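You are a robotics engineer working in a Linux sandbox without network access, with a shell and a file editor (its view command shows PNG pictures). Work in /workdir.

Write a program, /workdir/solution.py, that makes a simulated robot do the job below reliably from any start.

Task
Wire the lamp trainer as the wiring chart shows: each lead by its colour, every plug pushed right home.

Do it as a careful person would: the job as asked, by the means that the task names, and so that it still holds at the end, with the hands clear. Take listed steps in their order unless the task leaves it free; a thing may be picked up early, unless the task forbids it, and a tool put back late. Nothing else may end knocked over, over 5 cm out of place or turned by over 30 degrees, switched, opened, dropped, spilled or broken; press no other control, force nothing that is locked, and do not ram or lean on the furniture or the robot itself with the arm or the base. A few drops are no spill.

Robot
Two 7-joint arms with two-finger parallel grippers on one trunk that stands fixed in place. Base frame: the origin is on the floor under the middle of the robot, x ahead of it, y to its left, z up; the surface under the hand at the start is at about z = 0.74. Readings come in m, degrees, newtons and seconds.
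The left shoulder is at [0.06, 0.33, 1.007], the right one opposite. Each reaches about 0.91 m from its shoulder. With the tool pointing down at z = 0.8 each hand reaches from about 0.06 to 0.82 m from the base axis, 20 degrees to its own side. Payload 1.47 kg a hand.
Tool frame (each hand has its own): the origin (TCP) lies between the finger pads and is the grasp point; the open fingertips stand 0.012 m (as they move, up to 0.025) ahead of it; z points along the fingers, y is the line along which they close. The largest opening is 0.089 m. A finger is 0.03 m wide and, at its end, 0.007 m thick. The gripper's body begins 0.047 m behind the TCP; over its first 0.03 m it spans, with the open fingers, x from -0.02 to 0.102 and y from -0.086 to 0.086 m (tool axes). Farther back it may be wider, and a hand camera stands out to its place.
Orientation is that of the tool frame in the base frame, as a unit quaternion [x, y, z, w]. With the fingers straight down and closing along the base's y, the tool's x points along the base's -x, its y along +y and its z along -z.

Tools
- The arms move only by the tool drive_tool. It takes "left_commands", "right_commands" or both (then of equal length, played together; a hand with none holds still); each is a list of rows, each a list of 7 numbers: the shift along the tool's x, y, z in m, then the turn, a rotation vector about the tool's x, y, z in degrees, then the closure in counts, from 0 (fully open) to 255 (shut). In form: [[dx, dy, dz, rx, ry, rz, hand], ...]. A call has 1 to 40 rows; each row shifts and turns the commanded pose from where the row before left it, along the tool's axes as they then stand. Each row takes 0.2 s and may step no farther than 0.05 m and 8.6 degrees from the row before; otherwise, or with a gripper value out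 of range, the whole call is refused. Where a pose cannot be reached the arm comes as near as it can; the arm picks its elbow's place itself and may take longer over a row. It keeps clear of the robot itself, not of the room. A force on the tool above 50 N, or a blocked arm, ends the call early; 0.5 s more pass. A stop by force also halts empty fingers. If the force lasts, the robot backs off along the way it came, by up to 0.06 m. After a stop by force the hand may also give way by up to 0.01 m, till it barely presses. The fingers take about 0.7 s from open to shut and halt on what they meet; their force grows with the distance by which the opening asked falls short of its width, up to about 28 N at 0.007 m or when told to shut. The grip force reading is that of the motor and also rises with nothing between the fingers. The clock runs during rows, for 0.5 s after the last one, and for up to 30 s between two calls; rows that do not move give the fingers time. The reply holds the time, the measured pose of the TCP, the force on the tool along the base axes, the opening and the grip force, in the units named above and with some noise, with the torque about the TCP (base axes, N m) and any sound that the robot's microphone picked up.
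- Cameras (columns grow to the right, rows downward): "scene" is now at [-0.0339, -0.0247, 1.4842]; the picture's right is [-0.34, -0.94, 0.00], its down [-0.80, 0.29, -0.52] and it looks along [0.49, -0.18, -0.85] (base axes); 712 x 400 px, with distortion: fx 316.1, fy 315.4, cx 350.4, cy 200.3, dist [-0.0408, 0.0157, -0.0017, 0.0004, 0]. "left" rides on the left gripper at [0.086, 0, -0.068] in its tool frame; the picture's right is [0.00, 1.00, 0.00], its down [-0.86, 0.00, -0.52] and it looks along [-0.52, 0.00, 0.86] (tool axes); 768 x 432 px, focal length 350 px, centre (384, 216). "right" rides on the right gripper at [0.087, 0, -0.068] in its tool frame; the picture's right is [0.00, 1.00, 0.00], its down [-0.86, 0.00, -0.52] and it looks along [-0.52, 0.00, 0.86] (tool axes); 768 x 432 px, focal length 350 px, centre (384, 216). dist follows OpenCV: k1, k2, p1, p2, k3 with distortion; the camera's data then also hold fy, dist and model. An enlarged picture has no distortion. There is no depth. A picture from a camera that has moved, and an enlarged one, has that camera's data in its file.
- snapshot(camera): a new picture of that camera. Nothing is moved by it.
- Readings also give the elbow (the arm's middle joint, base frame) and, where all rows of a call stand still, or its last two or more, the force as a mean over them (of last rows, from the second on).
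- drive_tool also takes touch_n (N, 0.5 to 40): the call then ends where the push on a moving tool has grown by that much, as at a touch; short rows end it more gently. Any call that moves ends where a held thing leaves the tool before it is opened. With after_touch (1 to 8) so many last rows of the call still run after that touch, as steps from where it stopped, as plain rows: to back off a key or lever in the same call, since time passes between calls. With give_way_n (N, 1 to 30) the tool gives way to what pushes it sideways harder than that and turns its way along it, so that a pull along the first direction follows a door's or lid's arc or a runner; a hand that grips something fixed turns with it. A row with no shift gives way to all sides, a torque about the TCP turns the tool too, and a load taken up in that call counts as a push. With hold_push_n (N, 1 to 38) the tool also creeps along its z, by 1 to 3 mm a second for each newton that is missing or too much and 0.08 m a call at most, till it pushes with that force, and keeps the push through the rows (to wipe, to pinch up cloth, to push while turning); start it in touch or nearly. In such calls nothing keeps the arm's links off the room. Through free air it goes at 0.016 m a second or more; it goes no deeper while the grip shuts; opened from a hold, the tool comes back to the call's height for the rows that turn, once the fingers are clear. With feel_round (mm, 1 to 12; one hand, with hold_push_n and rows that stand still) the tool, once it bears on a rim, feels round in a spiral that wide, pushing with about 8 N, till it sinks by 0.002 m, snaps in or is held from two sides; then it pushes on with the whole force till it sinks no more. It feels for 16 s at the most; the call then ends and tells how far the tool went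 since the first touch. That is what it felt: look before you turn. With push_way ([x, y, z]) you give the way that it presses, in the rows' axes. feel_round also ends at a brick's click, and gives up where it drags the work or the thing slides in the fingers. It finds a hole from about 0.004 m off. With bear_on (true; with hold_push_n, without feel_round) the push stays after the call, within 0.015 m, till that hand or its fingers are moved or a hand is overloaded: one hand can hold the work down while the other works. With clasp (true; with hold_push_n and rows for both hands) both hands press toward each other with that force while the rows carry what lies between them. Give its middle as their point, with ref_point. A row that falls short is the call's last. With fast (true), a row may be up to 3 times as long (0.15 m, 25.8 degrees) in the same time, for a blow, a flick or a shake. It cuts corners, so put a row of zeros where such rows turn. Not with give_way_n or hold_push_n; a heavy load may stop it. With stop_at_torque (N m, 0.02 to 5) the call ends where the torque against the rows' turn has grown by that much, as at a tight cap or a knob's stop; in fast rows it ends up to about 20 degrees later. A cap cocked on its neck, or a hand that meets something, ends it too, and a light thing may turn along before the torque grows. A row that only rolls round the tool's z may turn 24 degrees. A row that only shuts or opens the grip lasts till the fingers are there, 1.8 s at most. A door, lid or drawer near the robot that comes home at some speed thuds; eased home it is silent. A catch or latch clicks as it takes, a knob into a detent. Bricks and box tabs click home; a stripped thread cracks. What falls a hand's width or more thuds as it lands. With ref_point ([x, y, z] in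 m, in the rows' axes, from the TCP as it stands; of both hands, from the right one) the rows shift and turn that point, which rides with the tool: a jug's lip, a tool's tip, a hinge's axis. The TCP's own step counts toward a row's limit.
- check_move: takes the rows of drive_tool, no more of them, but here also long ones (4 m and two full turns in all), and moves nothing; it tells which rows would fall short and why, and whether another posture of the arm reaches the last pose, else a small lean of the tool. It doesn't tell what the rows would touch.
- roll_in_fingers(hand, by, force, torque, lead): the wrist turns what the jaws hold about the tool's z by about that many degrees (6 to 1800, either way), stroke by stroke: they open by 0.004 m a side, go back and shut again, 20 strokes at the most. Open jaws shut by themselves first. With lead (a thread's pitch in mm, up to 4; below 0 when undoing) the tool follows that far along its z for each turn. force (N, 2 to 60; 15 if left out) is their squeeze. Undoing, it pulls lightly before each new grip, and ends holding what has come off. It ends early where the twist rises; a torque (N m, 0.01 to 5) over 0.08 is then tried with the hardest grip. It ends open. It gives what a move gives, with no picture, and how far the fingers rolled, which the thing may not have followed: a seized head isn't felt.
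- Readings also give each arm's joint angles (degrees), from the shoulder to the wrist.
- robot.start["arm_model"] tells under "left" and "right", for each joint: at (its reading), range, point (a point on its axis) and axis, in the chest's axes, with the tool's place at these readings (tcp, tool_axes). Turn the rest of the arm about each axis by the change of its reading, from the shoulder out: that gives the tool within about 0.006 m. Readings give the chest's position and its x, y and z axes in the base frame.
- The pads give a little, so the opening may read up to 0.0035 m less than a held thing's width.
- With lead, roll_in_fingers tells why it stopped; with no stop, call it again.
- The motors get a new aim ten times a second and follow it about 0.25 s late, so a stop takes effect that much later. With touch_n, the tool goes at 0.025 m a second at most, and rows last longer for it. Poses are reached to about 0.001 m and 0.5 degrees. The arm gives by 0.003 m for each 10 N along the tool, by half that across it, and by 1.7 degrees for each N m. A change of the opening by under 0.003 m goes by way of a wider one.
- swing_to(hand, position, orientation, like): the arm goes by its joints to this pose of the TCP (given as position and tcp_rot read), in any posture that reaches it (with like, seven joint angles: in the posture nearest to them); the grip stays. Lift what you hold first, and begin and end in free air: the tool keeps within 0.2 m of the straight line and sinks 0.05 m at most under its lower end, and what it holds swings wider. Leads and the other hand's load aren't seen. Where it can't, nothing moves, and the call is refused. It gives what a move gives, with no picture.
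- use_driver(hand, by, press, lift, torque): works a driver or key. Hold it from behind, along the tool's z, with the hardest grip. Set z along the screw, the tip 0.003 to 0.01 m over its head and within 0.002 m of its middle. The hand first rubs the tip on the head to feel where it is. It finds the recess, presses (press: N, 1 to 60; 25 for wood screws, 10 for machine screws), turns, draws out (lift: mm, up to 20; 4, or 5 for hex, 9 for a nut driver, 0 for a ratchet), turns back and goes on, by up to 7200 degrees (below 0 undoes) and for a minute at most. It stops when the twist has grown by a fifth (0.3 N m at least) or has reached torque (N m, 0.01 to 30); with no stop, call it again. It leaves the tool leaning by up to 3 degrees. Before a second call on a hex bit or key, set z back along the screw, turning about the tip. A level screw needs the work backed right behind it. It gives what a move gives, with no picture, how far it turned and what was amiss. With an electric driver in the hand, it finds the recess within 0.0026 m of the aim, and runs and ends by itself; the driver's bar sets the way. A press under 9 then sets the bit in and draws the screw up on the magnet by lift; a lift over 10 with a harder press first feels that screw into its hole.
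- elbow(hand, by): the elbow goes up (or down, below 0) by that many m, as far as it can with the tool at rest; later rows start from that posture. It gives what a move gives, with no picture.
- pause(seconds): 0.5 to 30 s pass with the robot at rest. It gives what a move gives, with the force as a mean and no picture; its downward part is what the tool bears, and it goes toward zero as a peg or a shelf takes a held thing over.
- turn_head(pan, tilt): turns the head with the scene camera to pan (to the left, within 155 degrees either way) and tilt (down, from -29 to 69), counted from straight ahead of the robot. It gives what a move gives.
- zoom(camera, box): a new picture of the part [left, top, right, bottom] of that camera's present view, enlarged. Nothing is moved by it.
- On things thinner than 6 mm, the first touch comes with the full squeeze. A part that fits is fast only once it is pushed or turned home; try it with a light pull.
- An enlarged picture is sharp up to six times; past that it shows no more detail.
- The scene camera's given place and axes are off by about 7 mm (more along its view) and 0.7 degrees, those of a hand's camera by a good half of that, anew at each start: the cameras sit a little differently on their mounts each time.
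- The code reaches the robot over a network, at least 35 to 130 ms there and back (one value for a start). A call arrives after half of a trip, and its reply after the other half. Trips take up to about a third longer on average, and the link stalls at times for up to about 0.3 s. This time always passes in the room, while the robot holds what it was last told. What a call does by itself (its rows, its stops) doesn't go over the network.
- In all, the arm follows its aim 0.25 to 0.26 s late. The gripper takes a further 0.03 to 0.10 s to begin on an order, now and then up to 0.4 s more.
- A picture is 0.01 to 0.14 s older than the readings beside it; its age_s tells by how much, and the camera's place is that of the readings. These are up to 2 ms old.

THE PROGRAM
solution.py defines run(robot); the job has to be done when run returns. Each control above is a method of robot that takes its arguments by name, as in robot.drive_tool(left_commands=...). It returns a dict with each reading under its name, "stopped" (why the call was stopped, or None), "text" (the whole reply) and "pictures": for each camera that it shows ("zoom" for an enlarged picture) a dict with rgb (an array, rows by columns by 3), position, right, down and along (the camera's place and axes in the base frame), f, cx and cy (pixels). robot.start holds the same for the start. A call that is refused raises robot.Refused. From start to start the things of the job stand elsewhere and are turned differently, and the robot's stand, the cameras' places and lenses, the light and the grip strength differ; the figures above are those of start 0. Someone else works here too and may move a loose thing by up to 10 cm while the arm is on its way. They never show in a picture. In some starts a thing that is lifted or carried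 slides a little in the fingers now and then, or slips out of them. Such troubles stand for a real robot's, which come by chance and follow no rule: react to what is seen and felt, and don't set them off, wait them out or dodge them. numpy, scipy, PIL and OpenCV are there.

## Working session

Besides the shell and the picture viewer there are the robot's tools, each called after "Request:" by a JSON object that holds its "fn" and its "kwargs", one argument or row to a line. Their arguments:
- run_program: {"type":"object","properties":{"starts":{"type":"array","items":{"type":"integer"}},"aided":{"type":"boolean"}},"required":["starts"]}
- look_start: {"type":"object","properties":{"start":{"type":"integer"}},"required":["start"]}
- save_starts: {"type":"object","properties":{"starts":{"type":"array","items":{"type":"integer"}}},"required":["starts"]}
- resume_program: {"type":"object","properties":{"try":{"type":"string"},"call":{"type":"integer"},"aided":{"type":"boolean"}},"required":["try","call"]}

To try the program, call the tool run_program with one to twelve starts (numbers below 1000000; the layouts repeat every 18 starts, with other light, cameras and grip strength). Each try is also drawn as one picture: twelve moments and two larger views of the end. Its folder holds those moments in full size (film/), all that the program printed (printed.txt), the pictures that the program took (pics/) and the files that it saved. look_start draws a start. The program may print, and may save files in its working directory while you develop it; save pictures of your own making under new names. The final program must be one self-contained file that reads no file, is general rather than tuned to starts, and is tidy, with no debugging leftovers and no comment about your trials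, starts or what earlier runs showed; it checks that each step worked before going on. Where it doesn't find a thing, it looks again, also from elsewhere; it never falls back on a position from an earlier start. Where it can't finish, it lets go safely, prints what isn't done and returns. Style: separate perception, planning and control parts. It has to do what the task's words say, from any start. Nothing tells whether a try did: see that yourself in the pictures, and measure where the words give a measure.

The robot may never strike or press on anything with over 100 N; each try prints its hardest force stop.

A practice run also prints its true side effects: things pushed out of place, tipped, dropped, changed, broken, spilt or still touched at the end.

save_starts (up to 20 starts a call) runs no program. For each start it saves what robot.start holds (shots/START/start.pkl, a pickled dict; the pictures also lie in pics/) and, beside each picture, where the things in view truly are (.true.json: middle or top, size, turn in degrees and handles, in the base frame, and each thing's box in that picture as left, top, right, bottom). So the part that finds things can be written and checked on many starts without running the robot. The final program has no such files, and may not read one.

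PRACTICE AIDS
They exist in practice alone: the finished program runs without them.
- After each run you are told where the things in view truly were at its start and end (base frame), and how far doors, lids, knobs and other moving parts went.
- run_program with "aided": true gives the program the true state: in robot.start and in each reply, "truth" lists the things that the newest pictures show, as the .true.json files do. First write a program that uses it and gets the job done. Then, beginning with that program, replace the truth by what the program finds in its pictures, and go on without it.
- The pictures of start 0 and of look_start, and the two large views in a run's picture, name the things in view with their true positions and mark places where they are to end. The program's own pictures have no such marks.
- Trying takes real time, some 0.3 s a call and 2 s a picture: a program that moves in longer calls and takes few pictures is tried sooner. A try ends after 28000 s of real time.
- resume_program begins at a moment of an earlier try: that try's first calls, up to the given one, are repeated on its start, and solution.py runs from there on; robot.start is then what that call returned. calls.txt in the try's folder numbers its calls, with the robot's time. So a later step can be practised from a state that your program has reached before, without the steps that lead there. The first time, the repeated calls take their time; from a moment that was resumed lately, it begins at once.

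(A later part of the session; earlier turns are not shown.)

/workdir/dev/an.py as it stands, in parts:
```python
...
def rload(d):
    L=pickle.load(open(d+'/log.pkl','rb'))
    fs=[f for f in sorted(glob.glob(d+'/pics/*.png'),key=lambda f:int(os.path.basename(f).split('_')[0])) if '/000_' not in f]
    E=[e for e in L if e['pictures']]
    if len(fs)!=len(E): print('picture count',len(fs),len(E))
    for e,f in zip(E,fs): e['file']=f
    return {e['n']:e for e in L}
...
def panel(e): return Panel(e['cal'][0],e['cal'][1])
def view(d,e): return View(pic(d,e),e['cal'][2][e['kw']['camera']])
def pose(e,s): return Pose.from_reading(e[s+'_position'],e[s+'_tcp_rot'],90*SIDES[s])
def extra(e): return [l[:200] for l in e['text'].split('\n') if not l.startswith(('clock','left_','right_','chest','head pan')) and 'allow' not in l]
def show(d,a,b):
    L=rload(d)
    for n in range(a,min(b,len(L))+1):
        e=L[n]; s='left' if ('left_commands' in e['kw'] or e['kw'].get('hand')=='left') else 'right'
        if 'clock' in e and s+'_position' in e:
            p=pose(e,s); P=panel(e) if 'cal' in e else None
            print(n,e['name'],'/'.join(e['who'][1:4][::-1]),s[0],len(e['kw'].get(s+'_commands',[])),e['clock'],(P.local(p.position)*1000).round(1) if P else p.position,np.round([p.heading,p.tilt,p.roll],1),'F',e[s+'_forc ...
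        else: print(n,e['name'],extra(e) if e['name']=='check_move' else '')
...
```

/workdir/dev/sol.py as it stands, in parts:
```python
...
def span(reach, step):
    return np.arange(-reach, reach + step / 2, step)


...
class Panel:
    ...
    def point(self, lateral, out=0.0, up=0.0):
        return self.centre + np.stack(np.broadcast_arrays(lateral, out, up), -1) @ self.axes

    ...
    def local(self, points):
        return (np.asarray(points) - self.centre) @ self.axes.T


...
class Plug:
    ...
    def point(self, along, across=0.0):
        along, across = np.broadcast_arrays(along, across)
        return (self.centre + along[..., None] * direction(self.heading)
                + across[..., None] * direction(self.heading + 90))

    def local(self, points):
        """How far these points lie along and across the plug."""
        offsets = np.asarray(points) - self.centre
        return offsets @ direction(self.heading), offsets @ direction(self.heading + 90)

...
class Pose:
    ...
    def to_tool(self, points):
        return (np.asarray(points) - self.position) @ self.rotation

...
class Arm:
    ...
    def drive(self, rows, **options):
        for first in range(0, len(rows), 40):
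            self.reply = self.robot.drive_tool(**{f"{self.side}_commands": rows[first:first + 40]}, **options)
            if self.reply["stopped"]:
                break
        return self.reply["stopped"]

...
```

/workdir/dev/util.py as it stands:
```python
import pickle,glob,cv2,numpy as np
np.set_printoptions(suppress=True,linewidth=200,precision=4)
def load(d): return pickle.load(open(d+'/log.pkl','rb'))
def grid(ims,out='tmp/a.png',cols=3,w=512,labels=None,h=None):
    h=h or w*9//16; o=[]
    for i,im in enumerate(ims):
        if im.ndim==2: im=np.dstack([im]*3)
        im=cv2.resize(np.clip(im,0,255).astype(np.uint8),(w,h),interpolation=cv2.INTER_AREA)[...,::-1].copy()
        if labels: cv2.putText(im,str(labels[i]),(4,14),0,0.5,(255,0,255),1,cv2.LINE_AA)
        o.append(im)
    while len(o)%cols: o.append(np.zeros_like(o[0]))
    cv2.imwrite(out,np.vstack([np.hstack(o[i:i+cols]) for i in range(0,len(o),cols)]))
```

```bash
cd /workdir && cat src/b_see.py
```

```text
# ------------------------------------------------------------------ perception

class View:
    """A picture with its camera's place, corrected by the camera's mounting error."""

    def __init__(self, picture, mount=np.zeros(6)):
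        given = np.array([picture["right"], picture["down"], picture["along"]], float)
        self.axes = Rotation.from_rotvec(mount[3:]).as_matrix() @ given
        self.position = np.asarray(picture["position"], float) + mount[:3] @ given
        self.focal = float(picture["f"])
        self.middle = np.array([picture["cx"], picture["cy"]], float)
        self.rgb = picture["rgb"]

    def showing(self, image):
        """The same view of another image."""
        view = copy.copy(self)
        view.rgb = image
        return view

    def project(self, points):
        local = (np.asarray(points) - self.position) @ self.axes.T
        return self.middle + self.focal * local[..., :2] / np.maximum(local[..., 2:], 1e-3)

    def shows(self, points, margin=0.0):
        pixels = self.project(points)
        size = np.array(self.rgb.shape[1::-1])
        return np.all((pixels > margin) & (pixels < size - margin), axis=-1)

    def sample(self, points):
        """The colours at these points in space, as floats."""
        pixels = (self.project(points) - 0.5).astype(np.float32)
        return cv2.remap(self.rgb.astype(np.float32), pixels[..., 0], pixels[..., 1],
                         cv2.INTER_LINEAR, borderMode=cv2.BORDER_REPLICATE)


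def ramp(value, low, high):
    return np.clip((value - low) / (high - low), 0.0, 1.0)


def colour_shares(rgb, grey):
    """How well each pixel fits each lead colour, from 0 to 1, beside a given grey."""
    red, green, blue = np.moveaxis(rgb / grey, -1, 0)
    top = np.maximum(np.maximum(red, green), blue)
    scale = top + 0.08
    spread = (top - np.minimum(np.minimum(red, green), blue)) / scale
    return {
        "red": ramp((red - np.maximum(green, blue)) / scale, 0.25, 0.5) * ramp(green / scale, 0.5, 0.4),
        "yellow": ramp((np.minimum(red, green) - blue) / scale, 0.15, 0.35) * ramp(green / scale, 0.45, 0.55),
        "green": ramp((green - np.maximum(red, blue)) / scale, 0.1, 0.3),
        "blue": ramp((blue - np.maximum(red, green)) / scale, 0.12, 0.35),
        "black": ramp(top, 0.72, 0.42) * ramp(spread, 0.42, 0.28),
    }


def colour_strength(rgb, grey, colour):
    """A measure of one colour that is linear in the pixel values, so that blur leaves edges in place."""
    weights = {"red": (1, -0.5, -0.5), "yellow": (0.5, 0.5, -1), "green": (-0.75, 1, -0.25),
               "blue": (-0.75, -0.25, 1), "black": (-0.33, -0.34, -0.33)}[colour]
    return ((rgb / grey - 1) @ np.array(weights)).astype(np.float32)


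def ground_grey(rgb):
    """The colour of the plain ground that fills most of a picture."""
    pixels = rgb.reshape(-1, 3)[::5].astype(np.float32)
    top = pixels.max(axis=1)
    plain = pixels[(top - pixels.min(axis=1) < 0.3 * top) & (top > 50)]
    return np.median(plain if len(plain) else pixels, axis=0) + 1.0


def find_panel(view):
    """Looks for the socket row: red and dark discs at their pitch on a light panel."""
    cell = 0.002
    xs, ys = np.arange(0.25, 0.85, cell), np.arange(-0.6, 0.6, cell)
    grid = np.stack(np.broadcast_arrays(xs[:, None], ys[None, :], ROUGH_TABLE + SOCKET_HEIGHT), -1)
    rgb = view.sample(grid)

    def spots(image):
        inner = cv2.blur(image, (5, 3))
        beside = np.maximum(np.roll(inner, 8, axis=1), np.roll(inner, -8, axis=1))
        return cv2.dilate(np.clip(inner - beside, 0, 0.5), np.ones((2, 2), np.uint8))

    grey = ground_grey(rgb)
    red = spots(colour_shares(rgb, grey)["red"].astype(np.float32))
    dark = spots(-(rgb[..., 1] / grey[1]).astype(np.float32))
    best = (0.0, None)
    for heading in np.arange(-35.0, 35.1, 0.5):
        total = np.zeros_like(red)
        for number in SOCKETS:
            shift = -np.round(direction(heading + 90)[:2] * socket_lateral(number) / cell).astype(int)
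            total += np.roll(red if number in RED_SOCKETS else 0.6 * dark, shift, axis=(0, 1))
        where = np.unravel_index(np.argmax(total), total.shape)
        if total[where] > best[0]:
            best = (total[where], Panel(grid[where], float(heading)))
    return best[1] if best[0] > 1.5 else None


def fit_disc(view, panel, lateral, up):
    """The middle of a socket's disc near this place on the panel, or None."""
    angles = np.linspace(0, 2 * np.pi, 36, endpoint=False)
    rays = np.stack([np.cos(angles), np.sin(angles)], -1)
    middle = np.array([lateral, up])
    for reach in (0.003, 0.0015):
        radii = SOCKET_RADIUS + np.arange(-reach, reach, 0.0001)
        places = middle + rays[:, None] * radii[None, :, None]
        points = panel.point(places[..., 0], 0.0, places[..., 1])
        if not view.shows(points).all():
            return None
        rise = ndimage.gaussian_filter1d(view.sample(points)[..., 1], 4, axis=1, order=1, mode="nearest")
        edge = radii[np.argmax(rise, axis=1)]
        clear = rise.max(axis=1) > max(0.8, 0.3 * np.percentile(rise.max(axis=1), 80))
        if clear.sum() < 20:
            return None
        rim = middle + rays[clear] * edge[clear, None]
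        fit = least_squares(lambda p: np.linalg.norm(rim - p[:2], axis=1) - p[2],
                            np.r_[middle, SOCKET_RADIUS], loss="cauchy", f_scale=0.0002, x_scale=0.001)
        middle = fit.x[:2]
    if np.sum(np.abs(fit.fun) < 0.0004) < 25 or abs(fit.x[2] - SOCKET_RADIUS) > 0.0008:
        return None
    return middle


def find_sockets(view, panel, numbers, slack):
    """The pixels of those empty sockets that show within slack of where they should."""
    cell, half = 0.001, 11
    room = int(slack / cell) + 5
    steps = np.arange(-room - half, room + half + 1) * cell
    span = np.arange(-half, half + 1) * cell
    disc = ramp(np.hypot(span[:, None], span[None, :]), SOCKET_RADIUS - cell, SOCKET_RADIUS + cell)
    matches = {}
    for number in numbers:
        if view.shows(panel.socket(number), 8):
            patch = view.sample(panel.point(socket_lateral(number) + steps[:, None], 0.0, steps[None, :]))
            match = cv2.matchTemplate(patch[..., 1], disc.astype(np.float32), cv2.TM_CCOEFF_NORMED)
            matches[number] = np.clip(match, 0, 1) ** 3
    if not matches:
        return {}
    together = sum(ndimage.maximum_filter(match, 5) for match in matches.values())[5:-5, 5:-5]
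    row, column = np.unravel_index(np.argmax(together), together.shape)
    found = {}
    for number, match in matches.items():
        near = match[row:row + 11, column:column + 11]
        shift = (np.array(np.unravel_index(np.argmax(near), near.shape)) + (row, column) - room) * cell
        middle = fit_disc(view, panel, socket_lateral(number) + shift[0], shift[1]) if near.max() > 0.15 else None
        if middle is not None:
            found[number] = view.project(panel.point(middle[0], 0.0, middle[1]))
    return found


class Calibration:
    """Fits the panel's pose and the cameras' mounting errors to all sockets seen."""

    SPREAD = {"scene": (0.006, 0.008), "left": (0.003, 0.005), "right": (0.003, 0.005)}

    def __init__(self, panel):
        self.panel = panel
        self.mounts = {camera: np.zeros(6) for camera in self.SPREAD}
        self.sightings = []

    def view(self, camera, picture):
        return View(picture, self.mounts[camera])

    def add(self, camera, picture, slack):
        found = find_sockets(self.view(camera, picture), self.panel, SOCKETS, slack)
        if len(found) >= 2:
            self.sightings.append((camera, picture, np.array(list(found)), np.array(list(found.values()))))
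            self.solve()
        return len(found)

    def misfit(self, panel, mounts):
        """Per picture, how far each socket shows from where it should, in mm at the socket."""
        errors = []
        for camera, picture, numbers, pixels in self.sightings:
            view, points = View(picture, mounts[camera]), panel.socket(numbers)
            depth = (points - view.position) @ view.axes[2]
            errors.append((view.project(points) - pixels) * (1000 * depth / view.focal)[:, None])
        return errors

    def solve(self):
        def unpack(x):
            return Panel(x[:3], float(np.degrees(x[3]))), dict(zip(self.SPREAD, x[4:].reshape(-1, 6)))

        def residuals(x):
            errors = np.concatenate(self.misfit(*unpack(x))).ravel() / 0.15
            softened = errors / (1 + (errors / 2) ** 2) ** 0.4
            return np.r_[softened, x[4:] / spread, (x[2] - SOCKET_HEIGHT - ROUGH_TABLE) / 0.02]

        spread = np.repeat(list(self.SPREAD.values()), 3)
        start = np.r_[self.panel.centre, np.radians(self.panel.heading), np.concatenate(list(self.mounts.values()))]
        self.panel, self.mounts = unpack(least_squares(residuals, start, x_scale=0.005, max_nfev=60).x)


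class Tracker:
    """Follows the trainer, should it be shifted, by the print on its front."""

    SEARCHES = ((6.0, 0.12, 0.006, span(24, 2)), (1.5, 0.008, 0.001, span(2, 0.4)), (1.5, 0.001, 0.0002, span(0.4, 0.05)))

    def __init__(self, view, panel):
        self.prints = {blur: self.fronts(self.detail(view, blur), panel)[0] for blur in (6.0, 1.5)}

    @staticmethod
    def detail(view, blur):
        light = np.log(view.rgb.mean(axis=2, dtype=np.float32) + 10)
        return view.showing(cv2.GaussianBlur(light, (0, 0), blur) - cv2.GaussianBlur(light, (0, 0), 3 * blur))

    @staticmethod
    def fronts(view, panel, shifts=np.zeros((1, 3))):
        """For each shift of the panel, the strip above its sockets as a unit vector."""
        strip = panel.point(span(0.25, 0.005)[:, None], 0.0, 0.045 + span(0.03, 0.005)[None, :]).reshape(-1, 3)
        return unit(view.sample(strip + shifts[:, None]) + 1e-6)

    def likeness(self, view, panel):
        return self.fronts(self.detail(view, 1.5), panel)[0] @ self.prints[1.5]

    def follow(self, view, panel):
        """The panel where this view shows it; the given one unless another fits well."""
        likeness = self.likeness(view, panel)
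        if likeness > 0.985:
            return panel
        found = panel
        for blur, reach, step, turns in self.SEARCHES:
            detail = self.detail(view, blur)
            shifts = found.point(span(reach, step)[:, None], span(reach, step)[None, :]).reshape(-1, 3) - found.centre
            fits = np.array([self.fronts(detail, Panel(found.centre, found.heading + turn), shifts) @ self.prints[blur]
                             for turn in turns])
            turn, shift = np.unravel_index(np.argmax(fits), fits.shape)
            found = Panel(found.centre + shifts[shift], found.heading + turns[turn])
        return found if fits.max() > max(0.7, likeness) else panel


def terminal_rings(rgb):
    """The middles of the small closed rings in a picture."""
    grey = rgb.max(axis=2).astype(np.float32) / 2 + rgb.min(axis=2) / 2
    paper = cv2.dilate(cv2.GaussianBlur(grey, (0, 0), 1.5), np.ones((15, 15), np.uint8))
    rings = []
    for level in (0.6, 0.7, 0.8):
        count, _, stats, middles = cv2.connectedComponentsWithStats((grey > level * paper).astype(np.uint8), connectivity=4)
        for (_, _, width, height, area), middle in zip(stats[1:count], middles[1:count]):
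            round_hole = 20 <= area <= 900 and 0.65 < width / height < 1.55 and area > 0.62 * width * height
            if round_hole and all(np.linalg.norm(middle - other) > 3 for other in rings):
                rings.append(middle)
    return np.array(rings).reshape(-1, 2)


def ring_rows(rings):
    """Yields the rows of ten evenly spaced rings, each from left to right."""
    for first, second in itertools.permutations(rings, 2):
        step = second - first
        if not (15 < step[0] < 90 and abs(step[1]) < 0.6 * step[0]):
            continue
        row = [first, second]
        while len(row) < len(SOCKETS):
            misses = np.linalg.norm(rings - (2 * row[-1] - row[-2]), axis=1)
            if misses.min() > 0.1 * step[0]:
                break
            row.append(rings[np.argmin(misses)])
        if len(row) == len(SOCKETS):
            yield np.array(row)


def read_chart(rgb):
    """Maps each colour to its two socket numbers, by the line under each terminal."""
    for row in ring_rows(terminal_rings(rgb)):
        pitch = np.linalg.norm(row[-1] - row[0]) / (len(row) - 1)
        downs, sides = np.linspace(0.3, 0.7, 7) * pitch, np.linspace(-0.3, 0.3, 25) * pitch
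        wiring = {colour: [] for colour in COLOURS}
        for number, (x, y) in zip(SOCKETS, row):
            columns, rows = np.meshgrid(x + sides, y + downs)
            patch = cv2.remap(rgb, columns.astype(np.float32), rows.astype(np.float32), cv2.INTER_LINEAR)
            shares = colour_shares(patch.astype(np.float32), ground_grey(patch))
            strength = {colour: np.median(np.sort(share, axis=1)[:, -3:].mean(axis=1)) for colour, share in shares.items()}
            colour = max(COLOURS, key=lambda name: strength[name] * (0.6 if name == "black" else 1.0))
            if strength[colour] > 0.4:
                wiring[colour].append(number)
        if all(len(numbers) == 2 for numbers in wiring.values()):
            return {colour: tuple(numbers) for colour, numbers in wiring.items()}
    return None


def hidden_by_trainer(view, panel, points):
    low = np.array([-TRAINER_HALF_WIDTH - 0.005, -TRAINER_DEPTH - 0.005, -SOCKET_HEIGHT])
    high = np.array([TRAINER_HALF_WIDTH + 0.005, 0.007, TRAINER_HEIGHT - SOCKET_HEIGHT + 0.003])
    eye = panel.local(view.position)
    rays = panel.local(points) - eye + 1e-9
    near, far = np.sort([(low - eye) / rays, (high - eye) / rays], axis=0)
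    return near.max(axis=-1) < np.minimum(far.min(axis=-1), 1.0)


def round_kernel(size):
    return cv2.getStructuringElement(cv2.MORPH_ELLIPSE, (size, size))


class TableMap:
    """Where each lead colour shows on the table, seen from above in the panel's axes."""

    CELL = 0.001

    def __init__(self, view, panel, laterals, outs):
        self.panel = panel
        self.corner = np.array([laterals[0], outs[0]])
        lateral, out = np.meshgrid(np.arange(*laterals, self.CELL), np.arange(*outs, self.CELL), indexing="ij")
        points = panel.on_table(lateral, out)
        self.rgb = view.sample(points)
        seen = view.shows(points) & ~hidden_by_trainer(view, panel, points)
        grey = ground_grey(self.rgb[seen] if seen.any() else self.rgb)
        self.top = self.table_top(self.rgb / grey, seen)
        light = cv2.medianBlur(np.clip(self.rgb.mean(axis=2), 0, 255).astype(np.uint8), 45) / grey.mean()
        grey = grey * np.clip(light, 0.6, 1.25)[..., None]
        self.shares = {}
        for colour, fit in colour_shares(self.rgb, grey).items():
            strength = colour_strength(self.rgb, grey, colour)
            peak = cv2.dilate(cv2.blur(strength * (fit > 0.5), (3, 3)), np.ones((9, 9), np.uint8))
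            low, high = (0.55, 0.8) if colour == "black" else (0.3, 0.65)
            self.shares[colour] = np.minimum(fit, ramp(strength / np.maximum(peak, 0.2), low, high)) * self.top
        self.drop_shadows()
        self.insets = ndimage.distance_transform_edt(np.pad(self.top, 1))[1:-1, 1:-1] * self.CELL

    @staticmethod
    def table_top(tint, seen):
        """The largest plain, light area, with the leads that lie on it."""
        top = tint.max(axis=2)
        plain = (seen & (top > 0.45) & (top - tint.min(axis=2) < 0.36 * top)).astype(np.uint8)
        plain = cv2.morphologyEx(plain, cv2.MORPH_OPEN, round_kernel(5))
        labels, count = ndimage.label(cv2.morphologyEx(plain, cv2.MORPH_CLOSE, round_kernel(33)))
        if count == 0:
            return seen
        return ndimage.binary_fill_holes(labels == 1 + np.argmax(np.bincount(labels.ravel())[1:])) & seen

    def drop_shadows(self):
        """The dark seam along a coloured lead is its shadow, not the black lead."""
        coloured = sum(share for colour, share in self.shares.items() if colour != "black") > 0.5
        bodies = cv2.morphologyEx(coloured.astype(np.uint8), cv2.MORPH_OPEN, round_kernel(9))
        seams = cv2.dilate(bodies, round_kernel(15)) | cv2.dilate(coloured.astype(np.uint8), round_kernel(5))
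        self.shares["black"] = self.shares["black"] * (1 - 0.7 * seams.astype(np.float32))

    def look_up(self, image, points):
        cells = (self.panel.local(points)[..., :2] - self.corner) / self.CELL
        return ndimage.map_coordinates(image, np.moveaxis(cells, -1, 0), order=1)

    def inset(self, points):
        """How far these points lie inside the open part of the table."""
        return self.look_up(self.insets, points)

    def lead_points(self, colour):
        """Points on the upper side of whatever shows in this colour; small dark specks are shadows."""
        mask = cv2.morphologyEx((self.shares[colour] > 0.45).astype(np.uint8), cv2.MORPH_OPEN, np.ones((2, 2), np.uint8))
        if colour == "black":
            labels, _ = ndimage.label(cv2.dilate(mask, round_kernel(15)))
            mask = mask * (np.bincount(labels.ravel(), mask.ravel()) > 90)[labels]
        places = self.corner + 2 * self.CELL * np.argwhere(mask[::2, ::2])
        return self.panel.on_table(places[:, 0], places[:, 1], 2.5 * CABLE_RADIUS)

    def likeness(self, plug, shifts):
        """How much each shifted plug looks right: a thick body, bare flanks and pin, a cable behind."""
        def share(along, across):
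            points = plug.point(np.array(along)[:, None], np.array(across)[None, :])
            return self.look_up(self.shares[plug.colour], points + shifts[:, None, None])

        body = np.linspace(-0.014, 0.009, 7)
        filled = share(body, [-0.004, -0.002, 0, 0.002, 0.004]).mean(axis=(1, 2))
        flanks = share(body, [-0.0095, 0.0095]).mean(axis=1)
        ahead = share([0.015, 0.018, 0.022], [-0.005, -0.003, 0, 0.003, 0.005]).mean(axis=(1, 2))
        neck = share([-0.019, -0.022, -0.025], [-0.001, 0.001]).mean(axis=(1, 2))
        tail = share([-0.03, -0.035, -0.04], np.linspace(-0.005, 0.005, 7))
        cable = tail.max(axis=2).mean(axis=1) - tail[..., [0, -1]].min(axis=2).mean(axis=1)
        return filled - 0.35 * flanks.sum(axis=1) - 0.5 * ahead + 0.2 * (neck - 1) + 0.3 * (cable - 1)

    def best_plug(self, colour, centre, headings, reach, step):
        steps = span(reach, step)
        best = None
        for heading in headings:
            plug = Plug(colour, centre, wrap(heading))
            shifts = plug.point(steps[:, None], steps[None, ::2] / 3).reshape(-1, 3) - centre
            scores = self.likeness(plug, shifts)
            if best is None or scores.max() > best.score:
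                best = replace(plug, centre=centre + shifts[np.argmax(scores)], score=float(scores.max()))
        return best

    def plugs(self, colour):
        """The loose plugs of this colour, the surest first."""
        share = self.shares[colour]
        thick = cv2.blur(share, (9, 9)) - cv2.blur(share, (31, 31))
        thick = cv2.GaussianBlur(thick, (0, 0), 3) * (cv2.blur(share, (31, 31)) < 0.55)
        found = []
        for cell in np.argwhere((thick > 0.27) & (thick == ndimage.maximum_filter(thick, 15))):
            centre = self.panel.on_table(*(self.corner + cell * self.CELL))
            plug = self.best_plug(colour, centre, range(0, 360, 12), 0.012, 0.003)
            if plug.score > 0.25:
                plug = self.best_plug(colour, plug.centre, plug.heading + np.arange(-9, 10, 1.5), 0.003, 0.001)
                found.append(plug)
        kept = []
        for plug in sorted(found, key=lambda plug: -plug.score):
            if plug.score > 0.45 and not any(plug.same_as(other) for other in kept):
                kept.append(plug)
        return kept


def plug_outline(view, centre, axis):
    """Points on a plug's outline, counted from its middle, and the outward normals there in the picture."""
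    side = unit(np.cross(axis, centre - view.position))
    angles = np.linspace(0, 2 * np.pi, 32, endpoint=False)[:, None]
    ring = np.cos(angles) * side + np.sin(angles) * np.cross(axis, side)
    points = np.concatenate([along * axis + radius * ring for along, radius in PLUG_PROFILE])
    hull = cv2.convexHull(view.project(centre + points).astype(np.float32), returnPoints=False).ravel()
    hull = points[np.r_[hull, hull[0]]]
    lengths = np.r_[0, np.cumsum(np.linalg.norm(np.diff(view.project(centre + hull), axis=0), axis=1))]
    points = np.stack([np.interp(np.linspace(0, lengths[-1], 64, endpoint=False), lengths, part) for part in hull.T], -1)
    tangents = np.roll(points, -1, axis=0) - np.roll(points, 1, axis=0)
    free = (points @ axis > -0.01) | (np.abs(points @ side) > 0.004)
    alongs = np.linspace(-0.022, PLUG_TAIL, 4)[:, None]
    points = np.concatenate([points[free]] + [alongs * axis + sign * (0.0058 + alongs / 8) * side for sign in (-1, 1)])
    tangents = np.r_[unit(tangents[free]), np.tile(axis, (8, 1))]
    pixels = view.project(centre + points)
    normals = unit(view.project(centre + points + 0.0001 * tangents) - pixels)[:, ::-1] * (1, -1)
    return points, normals * np.sign(np.sum(normals * (pixels - view.project(centre)), axis=1, keepdims=True))


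class Edges:
    """The edges of one colour in a picture, to match a plug's outline against."""

    def __init__(self, view, colour, near):
        self.view = view
        image = colour_strength(view.rgb, ground_grey(view.rgb), colour)
        blur = max(0.0004 * view.focal / ((near - view.position) @ view.axes[2]), 1.0)
        self.slopes = np.stack([blur * ndimage.gaussian_filter(image, blur, order=order) for order in ((0, 1), (1, 0))], -1)

    def best_match(self, centre, axes, shifts):
        """The share of the outline that lies on edges, with the axis and shift that make it largest."""
        best = (-1.0, None, None)
        for axis in axes:
            points, normals = plug_outline(self.view, centre, axis)
            pixels = (self.view.project(centre + shifts[:, None] + points) - 0.5).astype(np.float32)
            slopes = cv2.remap(self.slopes, pixels[..., 0], pixels[..., 1], cv2.INTER_LINEAR)
            scores = np.mean(np.clip(-np.sum(slopes * normals, axis=-1), 0, None) ** 2
                             / (np.sum(slopes ** 2, axis=-1) + 0.04 * np.linalg.norm(slopes, axis=-1) + 1e-6), axis=1)
            if scores.max() > best[0]:
                best = (float(scores.max()), axis, shifts[np.argmax(scores)])
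        return best


def locate_plug(view, plug):
    """The exact pose of a plug near the given one, from a close picture; its score tells how well it fits."""
    edges = Edges(view, plug.colour, plug.centre)
    either_way = np.r_[span(24, 4), 180 + span(24, 4)]
    for turns, reach, step in ((either_way, 0.014, 0.001), (span(3, 1), 0.0015, 0.00025)):
        shifts = plug.point(span(reach, step)[:, None], span(0.7 * reach, step)[None, :]).reshape(-1, 3) - plug.centre
        score, axis, shift = edges.best_match(plug.centre, [direction(plug.heading + turn) for turn in turns], shifts)
        plug = Plug(plug.colour, plug.centre + shift, heading_of(axis), score)
    return plug


def seat_gap(view, panel, number, colour):
    """How far the plug in a socket stands off it, by the dark seam at its neck; None if there is no such plug."""
    gaps = np.arange(-0.003, 0.013, 0.00025)
    centre = panel.point(socket_lateral(number), PLUG_FACE)
    shifts = panel.point(span(0.002, 0.0005)[:, None], gaps[None, ::2]).reshape(-1, 3) - panel.centre
    axes = [direction(panel.heading + turn) for turn in span(6, 1.5)]
    score = Edges(view, colour, centre).best_match(centre, axes, shifts)[0]
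    note('score', number, round(score, 2))
    if score < 0.36:
        return None
    arc = np.radians(span(50, 10))
    darkness = []
    for lateral in socket_lateral(number) + span(0.003, 0.0005):
        seams = panel.point(lateral + NECK_RADIUS * np.sin(arc), gaps[:, None] + PLUG_FACE - PLUG_SEAM, NECK_RADIUS * np.cos(arc))
        light = np.log(view.sample(seams).max(axis=2) + 8).mean(axis=1)
        darkness.append(ndimage.gaussian_filter1d(light, 2, order=2, mode="nearest"))
    return float(gaps[np.argmax(np.max(darkness, axis=0))])


def slide_in_fingers(view, colour, centre, axis):
    """How far along its axis a held plug shows from where it should."""
    shifts = span(0.014, 0.00025)[:, None, None] * axis + span(0.001, 0.0005)[:, None] * view.axes[0]
    return float(Edges(view, colour, centre).best_match(centre, [axis], shifts.reshape(-1, 3))[2] @ axis)
```

```bash
cd /workdir && cat > tmp/ct.py <<'EOF'
from an import *
for d,ns in (('runs/016_start34',(132,134,135)),('runs/016_start35',(207,209,210))):
    L=rload(d)
    for n in ns:
        e=L[n]; p=pose(e,'right'); P=panel(e)
        F=np.array(e['right_force']); T=np.array(e['right_wrist_torque'])
        print(d,n,'panel heading',round(P.heading,1),'hand',round(p.heading,1),'F tool',(F@p.rotation).round(1),'T tool',(T@p.rotation).round(2), 'elbow',e['right_elbow'])
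        if np.linalg.norm(F)>5:
            r0=np.cross(F,T)/(F@F); u=F/np.linalg.norm(F)
            for s in np.arange(0.0,0.2,0.02):
                q=p.position+r0+s*u
                print('   ',s.round(2),'tool',(p.to_tool(q)*1000).round(0),'panel',(P.local(q)*1000).round(0))
EOF
./py tmp/ct.py; grep -rn "gripper" dev/*.py | head; ls dev
```

```text
runs/016_start34 132 panel heading -3.0 hand 18.9 F tool [ 0.2 -0.2  0.9] T tool [ 0.    0.02 -0.03] elbow [0.0483, -0.3962, 1.2965]
runs/016_start34 134 panel heading -3.0 hand 16.1 F tool [  1.6   2.1 -14.7] T tool [ 0.37 -0.84 -0.02] elbow [0.0765, -0.3683, 1.3027]
    0.0 tool [-56. -24.  -9.] panel [-232.  -12.   17.]
    0.02 tool [-54. -21. -29.] panel [-230.   -8.   37.]
    0.04 tool [-51. -18. -49.] panel [-228.   -5.   56.]
    0.06 tool [-49. -15. -69.] panel [-226.   -1.   76.]
    0.08 tool [-47. -13. -88.] panel [-224.    3.   95.]
    0.1 tool [ -45.  -10. -108.] panel [-222.    7.  115.]
    0.12 tool [ -43.   -7. -128.] panel [-220.   10.  134.]
    0.14 tool [ -41.   -4. -147.] panel [-218.   14.  154.]
    0.16 tool [ -39.   -1. -167.] panel [-216.   18.  173.]
    0.18 tool [ -37.    2. -187.] panel [-214.   21.  193.]
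runs/016_start34 135 panel heading -3.0 hand 16.1 F tool [  6.4   1.3 -30.3] T tool [ 0.65 -2.1  -0.  ] elbow [0.0815, -0.3812, 1.2966]
    0.0 tool [-66. -20. -15.] panel [-224.  -21.   23.]
    0.02 tool [-62. -20. -34.] panel [-225.  -16.   43.]
    0.04 tool [-58. -19. -54.] panel [-226.  -11.   62.]
    0.06 tool [-54. -18. -74.] panel [-227.   -6.   81.]
    0.08 tool [-50. -17. -93.] panel [-227.   -0.  101.]
    0.1 tool [ -46.  -16. -113.] panel [-228.    5.  120.]
    0.12 tool [ -41.  -15. -132.] panel [-229.   10.  139.]
    0.14 tool [ -37.  -14. -152.] panel [-230.   15.  159.]
    0.16 tool [ -33.  -13. -171.] panel [-230.   20.  178.]
    0.18 tool [ -29.  -13. -191.] panel [-231.   25.  197.]
runs/016_start35 207 panel heading -5.2 hand -255.0 F tool [-1.   0.5 -0.3] T tool [ 0.02 -0.   -0.02] elbow [0.1454, -0.3225, 1.2899]
runs/016_start35 209 panel heading -5.2 hand -256.9 F tool [ -3.8   4.  -14.2] T tool [ 0.24 -0.52 -0.17] elbow [0.1656, -0.3253, 1.2894]
    0.0 tool [-35. -18.   4.] panel [-275.  -28.    3.]
    0.02 tool [-40. -12. -14.] panel [-272.  -21.   22.]
    0.04 tool [-45.  -7. -33.] panel [-269.  -14.   40.]
    0.06 tool [-50.  -2. -52.] panel [-267.   -8.   59.]
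    0.08 tool [-55.   3. -70.] panel [-264.   -1.   78.]
    0.1 tool [-60.   9. -89.] panel [-261.    6.   96.]
    0.12 tool [ -65.   14. -107.] panel [-258.   13.  115.]
    0.14 tool [ -70.   19. -126.] panel [-255.   20.  133.]
    0.16 tool [ -75.   24. -145.] panel [-253.   27.  152.]
    0.18 tool [ -80.   30. -163.] panel [-250.   33.  170.]
runs/016_start35 210 panel heading -5.2 hand -257.5 F tool [ -6.2   8.1 -31.7] T tool [ 0.65 -1.21 -0.49] elbow [0.1671, -0.3268, 1.2845]
    0.0 tool [-38. -21.   2.] panel [-270.  -31.    5.]
    0.02 tool [-42. -17. -17.] panel [-268.  -25.   24.]
    0.04 tool [-46. -12. -36.] panel [-267.  -19.   43.]
    0.06 tool [-49.  -7. -55.] panel [-265.  -13.   62.]
    0.08 tool [-53.  -2. -74.] panel [-264.   -6.   81.]
    0.1 tool [-57.   3. -93.] panel [-262.   -0.  100.]
    0.12 tool [ -60.    8. -112.] panel [-261.    6.  119.]
    0.14 tool [ -64.   13. -131.] panel [-259.   12.  138.]
    0.16 tool [ -68.   18. -150.] panel [-258.   18.  157.]
    0.18 tool [ -72.   23. -169.] panel [-256.   24.  176.]
dev/sol.py:602:FIRM_TILT = 12.0            # keeps the gripper's body off the panel with the plug level
dev/sol.py:731:def gripper_points(opening):
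dev/sol.py:732:    """Points all over the outside of the gripper and its camera, in the tool frame."""
dev/sol.py:744:    """The gripper's distance from the trainer, its lamp and the plugs in it, on its way down to a grasp."""
dev/sol.py:745:    points = panel.local(grasp.pose.to_base(gripper_points(grasp.opening)))
dev/sol.py:761:    return pose.shifted(UP * (plug.centre[2] - PLUG_RADIUS + gap - pose.to_base(gripper_points(opening))[:, 2].min()))
dev/sol.py:807:    """Rocks a plug about its face, up and down and to both sides, never leaning the gripper nearer to the panel."""
dev/sol.py:935:        """Whether the gripper keeps off the trainer and above whatever stands beside it."""
dev/sol.py:936:        body = gripper_points(grasp.opening)
an.py
build.py
e1.py
e2.py
e3.py
e4.py
e5.py
e5c.py
e6.py
e7.py
lib0.py
m1.py
m2.py
mont.py
notes.py
q1.py
q10.py
q11.py
q12.py
q13.py
q14.py
q15.py
q2.py
q3.py
q4.py
q5.py
q6.py
q7.py
q8.py
q9.py
rec.py
seats.py
sol.py
t1.py
t2.py
t3.py
t4.py
util.py
```

```bash
cd /workdir && ls runs/016_start34/film runs/016_start35/film; ./py - <<'EOF'
EOF
python3 -c "
from PIL import Image
print(Image.open('/workdir/runs/016_start34/film.png').size)
import glob
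print(Image.open(sorted(glob.glob('/workdir/runs/016_start34/film/*'))[3]).size)"
```

```text
runs/016_start34/film:
00_0s.png
01_19s.png
02_51s.png
03_75s.png
04_101s.png
05_129s.png
06_185s.png
07_234s.png
08_297s.png
09_373s.png
10_496s.png
11_615s.png

runs/016_start35/film:
00_0s.png
01_20s.png
02_45s.png
03_80s.png
04_114s.png
05_154s.png
06_209s.png
07_274s.png
08_356s.png
09_445s.png
10_571s.png
11_687s.png
(1280, 1000)
(640, 400)
```

View /workdir/runs/016_start34/film.png

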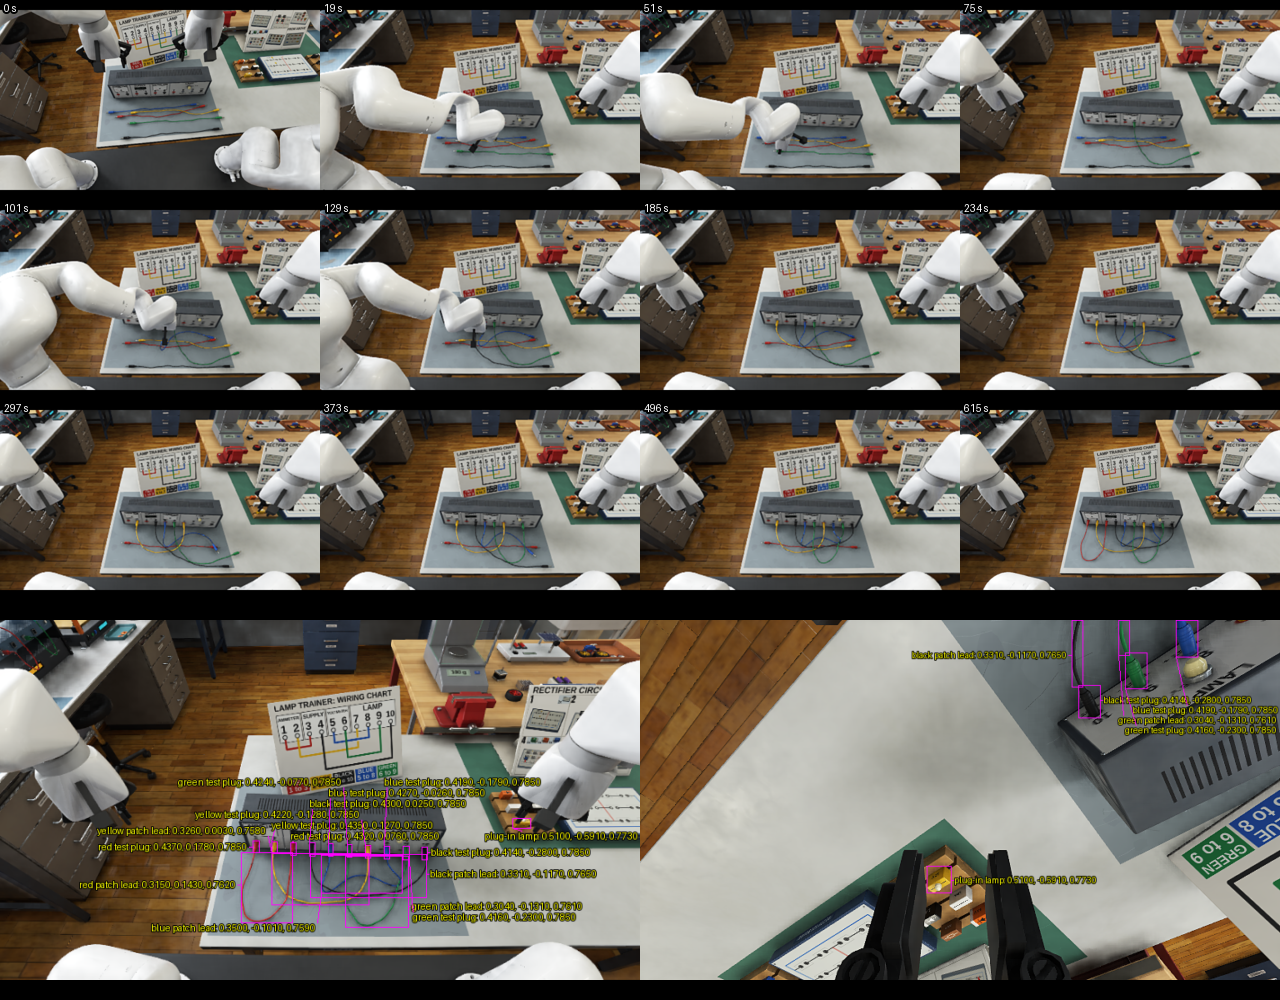

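```bash
cd /workdir && cat > tmp/fs.py <<'EOF'
from an import *
free=[];hit=[]
for d in sorted(glob.glob('runs/0*')):
    if not os.path.exists(d+'/log.pkl'): continue
    try: L=pickle.load(open(d+'/log.pkl','rb'))
    except Exception: continue
    for e in L:
        if e['name']!='drive_tool' or 'cal' not in e or e['cal'] is None: continue
        s='left' if 'left_commands' in e['kw'] else 'right'
        if s+'_position' not in e: continue
        p=pose(e,s); P=panel(e)
        if p.position[2]>0.87: continue
        F=np.array(e[s+'_force'])
        edge=np.concatenate([P.point(span(0.265,0.003),0.002,0.089),P.point(0.265,np.arange(-0.1,0,0.003),0.089),P.point(-0.265,np.arange(-0.1,0,0.003),0.089)])
        t=p.to_tool(edge)
        t=t[np.linalg.norm(t[:,:2],axis=1)<0.11]
        if np.linalg.norm(F)<2.5: free.append(t)
        elif F[2]>8 and 'push' not in e['who']: hit.append(t); print(d,e['n'],e['who'][:4],F,(P.local(p.position)*1000).round(),round(p.heading-P.heading),round(p.tilt),round(p.roll))
free=np.concatenate(free); hit=np.concatenate(hit)
np.savez('tmp/fs.npz',free=free,hit=hit)
for z in np.arange(-0.04,-0.125,-0.005):
    row=[]
    for y in (-0.04,-0.03,-0.02,-0.01,0,0.01,0.02,0.03,0.04):
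        m=(np.abs(free[:,2]-z)<0.0025)&(np.abs(free[:,1]-y)<0.005)&(free[:,0]<0)
        row.append('%4d'%(free[m,0].max()*1000) if m.any() else '   .')
    print('%4d'%round(z*1000),' '.join(row))
EOF
./py tmp/fs.py
```

```text
Traceback (most recent call last):
  File "/workdir/tmp/fs.py", line 8, in <module>
    if e['name']!='drive_tool' or 'cal' not in e or e['cal'] is None: continue
       ~^^^^^^^^
KeyError: 'name'
```

```bash
cd /workdir && sed -i "s/if e\['name'\]!='drive_tool'/if not isinstance(e,dict) or e.get('name')!='drive_tool'/" tmp/fs.py && ./py tmp/fs.py
```

```text
runs/009_start14 71 ['drive', 'follow', 'move', 'place'] [-2.5  2.5  9. ] [-27.  62.  26.] 0 12 0
runs/009_start14 72 ['drive', 'follow', 'move', 'place'] [-5.3 -0.7 11. ] [-27.  61.  26.] 0 12 0
runs/009_start14 73 ['drive', 'follow', 'move', 'place'] [-6.3  0.8 11.5] [-26.  61.  26.] 0 12 0
runs/009_start14 74 ['drive', 'follow', 'move', 'place'] [-6.8 -0.2 12.7] [-26.  60.  25.] -1 12 0
runs/009_start14 76 ['drive', 'follow', 'move', 'place'] [-15.2   0.   10. ] [-28.  57.  27.] -1 11 0
runs/009_start14 91 ['drive', 'follow', 'move', 'place'] [-2.7  2.2 10.4] [-25.  60.  26.] 0 13 0
runs/009_start14 92 ['drive', 'follow', 'move', 'place'] [-7.1  3.4 14.5] [-26.  59.  24.] 0 13 0
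runs/009_start14 93 ['drive', 'follow', 'move', 'place'] [-5.4  3.9 13.9] [-26.  59.  22.] 0 13 0
runs/009_start14 94 ['drive', 'follow', 'move', 'place'] [-5.4  0.8 12.6] [-27.  59.  22.] 0 13 0
runs/009_start14 96 ['drive', 'follow', 'move', 'place'] [-17.5  -1.1  11.1] [-27.  55.  24.] -1 12 0
runs/009_start14 122 ['drive', 'follow', 'move', 'place'] [-4.3  0.9 11.3] [-27.  58.  26.] 0 12 0
runs/009_start14 123 ['drive', 'follow', 'move', 'place'] [-2.3 -1.  12.2] [-27.  59.  25.] 0 13 0
runs/009_start14 139 ['drive', 'follow', 'move', 'place'] [ 0.2 -5.4 10. ] [-27.  60.  25.] 0 13 -1
runs/009_start14 175 ['drive', 'follow', 'move', 'place'] [-6.2 -1.2 10.3] [-26.  61.  24.] -1 13 0
runs/009_start14 189 ['drive', 'follow', 'move', 'place'] [-3.3  0.3  8.2] [-26.  60.  26.] 0 12 0
runs/009_start14 190 ['drive', 'follow', 'move', 'place'] [-6.1  1.6 12.8] [-27.  60.  25.] 0 12 0
runs/009_start14 191 ['drive', 'follow', 'move', 'place'] [-6.1  0.9 14.5] [-27.  60.  22.] 0 12 0
runs/009_start14 212 ['drive', 'follow', 'move', 'place'] [-5.5  1.  11. ] [-27.  60.  25.] 0 12 -1
runs/009_start14 213 ['drive', 'follow', 'move', 'place'] [-3.4 -1.  10.2] [-27.  60.  25.] 0 12 -1
runs/009_start14 227 ['drive', 'follow', 'move', 'place'] [-2.  -0.4  8.2] [-27.  58.  26.] 0 12 0
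runs/009_start14 232 ['drive', 'follow', 'move', 'place'] [-16.6  -2.    9.1] [-27.  54.  23.] 0 11 0
runs/009_start14 247 ['drive', 'follow', 'move', 'place'] [-4.  -2.7  8.8] [-28.  63.  25.] -1 12 0
runs/009_start14 262 ['drive', 'follow', 'move', 'place'] [-3.1 -0.1 10.4] [-27.  60.  22.] 0 12 -1
runs/009_start14 263 ['drive', 'follow', 'move', 'place'] [-1.8 -0.9 11.3] [-26.  60.  22.] 0 12 -1
runs/009_start14 266 ['drive', 'follow', 'move', 'place'] [-15.9  -0.4   8.2] [-27.  55.  22.] 0 11 0
runs/009_start14 296 ['drive', 'follow', 'move', 'place'] [-4.3  2.  11.2] [-27.  60.  24.] 0 12 0
runs/009_start14 297 ['drive', 'follow', 'move', 'place'] [-3.7 -0.9 10.7] [-26.  59.  23.] 0 12 -1
runs/009_start14 298 ['drive', 'follow', 'move', 'place'] [-1.6 -1.3  8.9] [-26.  60.  21.] 0 12 -1
runs/009_start14 330 ['drive', 'follow', 'move', 'place'] [-4.2  4.2  9.3] [-21.  59.  23.] 1 12 1
runs/009_start14 331 ['drive', 'follow', 'move', 'place'] [-3.   9.3 13.5] [-22.  60.  22.] 1 12 1
runs/009_start4 91 ['drive', 'follow', 'move', 'place'] [-4.8  2.6 11. ] [-27.  58.  25.] 0 13 0
runs/009_start4 92 ['drive', 'follow', 'move', 'place'] [-3.2  0.8 12.3] [-28.  58.  23.] -1 13 -1
runs/009_start4 107 ['drive', 'follow', 'move', 'place'] [-3.8  2.8  8.4] [-25.  60.  22.] 0 12 0
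runs/009_start4 108 ['drive', 'follow', 'move', 'place'] [-1.2  2.4  8.6] [-26.  60.  22.] 0 12 0
runs/009_start4 111 ['drive', 'follow', 'move', 'place'] [-12.9   0.8  10.7] [-27.  53.  23.] 0 11 0
runs/009_start4 112 ['drive', 'follow', 'move', 'place'] [-20.2  -0.6  11.6] [-27.  51.  20.] -1 11 0
runs/009_start4 131 ['drive', 'follow', 'move', 'place'] [-22.4  -0.7   9.4] [-28.  56.  22.] -1 11 0
runs/009_start4 164 ['drive', 'follow', 'move', 'place'] [-1.9  1.9  8.2] [-28.  60.  27.] 0 12 0
runs/009_start4 165 ['drive', 'follow', 'move', 'place'] [-3.9 -1.6 10.8] [-28.  60.  24.] 0 12 0
runs/009_start4 166 ['drive', 'follow', 'move', 'place'] [-6.  -3.  10.5] [-27.  60.  22.] -1 12 0
runs/009_start4 167 ['drive', 'follow', 'move', 'place'] [-1.7 -3.8  9. ] [-25.  60.  23.] -1 12 0
runs/009_start4 169 ['drive', 'follow', 'move', 'place'] [-19.3   2.1   9.8] [-27.  55.  23.] 0 11 1
runs/009_start4 264 ['drive', 'follow', 'move', 'place'] [-3.3  0.6  9.4] [-26.  62.  24.] 0 12 0
runs/009_start4 265 ['drive', 'follow', 'move', 'place'] [-5.1 -0.6  9. ] [-26.  62.  24.] 0 12 0
runs/009_start4 266 ['drive', 'follow', 'move', 'place'] [-4.4 -1.   8.8] [-26.  61.  24.] 0 12 0
runs/009_start4 268 ['drive', 'follow', 'move', 'place'] [-13.7   2.1   8.7] [-27.  57.  25.] 0 12 0
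runs/009_start4 286 ['drive', 'follow', 'move', 'place'] [-4.2 -1.4  8.6] [-27.  60.  24.] 0 13 0
runs/009_start4 288 ['drive', 'follow', 'move', 'place'] [-23.4  -1.2   9. ] [-28.  58.  23.] -1 11 0
runs/009_start4 320 ['drive', 'follow', 'move', 'place'] [-2.8  0.9  8.4] [-26.  60.  22.] 0 12 0
runs/009_start4 321 ['drive', 'follow', 'move', 'place'] [-1.5  0.4  8.1] [-26.  60.  22.] 0 12 0
runs/009_start4 322 ['drive', 'follow', 'move', 'place'] [-2.1  0.9  9.6] [-26.  60.  21.] 0 12 0
runs/009_start4 324 ['drive', 'follow', 'move', 'place'] [-11.    0.6   8.7] [-27.  52.  24.] 0 11 0
runs/009_start4 325 ['drive', 'follow', 'move', 'place'] [-20.5  -0.7  14.6] [-27.  52.  22.] -1 11 0
runs/009_start8 101 ['drive', 'follow', 'move', 'place'] [1.6 1.8 8.8] [-26.  60.  25.] 0 13 0
runs/009_start8 103 ['drive', 'follow', 'move', 'place'] [-17.6   1.5   8.8] [-28.  57.  25.] -1 11 0
runs/009_start8 118 ['drive', 'follow', 'move', 'place'] [-4.7  0.7  8.5] [-27.  61.  25.] 0 13 0
runs/009_start8 119 ['drive', 'follow', 'move', 'place'] [-6.9 -0.5 11.2] [-27.  61.  24.] 0 13 -1
runs/009_start8 140 ['drive', 'follow', 'move', 'place'] [-23.2   1.2  12.2] [-28.  51.  26.] -1 11 0
runs/009_start8 187 ['drive', 'follow', 'move', 'pick'] [-21.6 -15.7  23.4] [-44.  87.  33.] 195 5 2
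runs/009_start8 188 ['drive', 'follow', 'work', 'run'] [-16.6 -11.3   9.8] [-35. 114.  23.] 197 8 1
runs/009_start8 189 ['drive', 'set_grip', 'work', 'run'] [-17.4 -11.4  10.3] [-35. 114.  24.] 197 8 1
runs/009_start8 214 ['drive', 'follow', 'move', 'pick'] [-18.7 -15.3  20.3] [-41.  84.  30.] 196 5 2
runs/009_start8 223 ['drive', 'follow', 'move', 'pick'] [-24.5 -21.4  23.5] [-47.  89.  34.] 198 5 2
runs/010_start1 232 ['drive', 'shut', 'pick', 'move_plug'] [-0.5 -1.  12.2] [-192.  149.   -6.] 40 20 -13
runs/010_start1 245 ['drive', 'shut', 'pick', 'move_plug'] [ 0.5 -0.2 10.4] [-191.  146.   -6.] 38 20 -13
runs/016_start34 134 ['drive', 'follow', 'move', 'place'] [-2.7  1.6 14.6] [-227.   48.    5.] 19 2 -1
runs/016_start34 135 ['drive', 'follow', 'move', 'place'] [-7.9 -0.8 30. ] [-226.   48.    5.] 19 3 0
runs/016_start35 209 ['drive', 'follow', 'move', 'place'] [-5.   2.6 14.2] [-314.  -22.    7.] -252 1 -1
runs/016_start35 210 ['drive', 'follow', 'move', 'place'] [-9.9  3.4 31.6] [-313.  -22.    6.] -252 1 -1
 -40  -37  -76  -78  -80  -90  -39  -39  -39  -42
 -45  -34  -37  -41  -44  -48  -52  -60  -40  -40
 -50  -25  -40  -43  -49  -52  -55  -54  -52  -27
 -55  -25  -25  -29  -29  -29  -29  -29  -28  -28
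 -60  -21  -21  -26  -26  -27  -27  -27  -27  -27
 -65  -21  -21  -21  -21  -21  -21  -21  -21  -21
 -70  -52  -33  -30  -30  -27  -27  -32  -35  -53
 -75  -31  -31  -31  -61  -87  -86  -27  -27  -34
 -80  -31  -33  -57  -82  -84  -82  -76  -28  -28
 -85  -72  -66  -63  -66  -96  -97  -70  -65  -60
 -90  -40  -40  -41  -66  -74  -71  -66  -61  -58
 -95  -40  -41  -42  -66  -84  -90  -97 -103  -58
-100    .    .    .    .    .    .    .    .    .
-105  -40  -41  -41    .    .    .    .    .    .
-110  -59  -62  -64  -66  -84  -91  -97 -103    .
-115    .    .    .    .    .    .    .    .    .
-120    .    .    .    .    .    .    .    .    .
```

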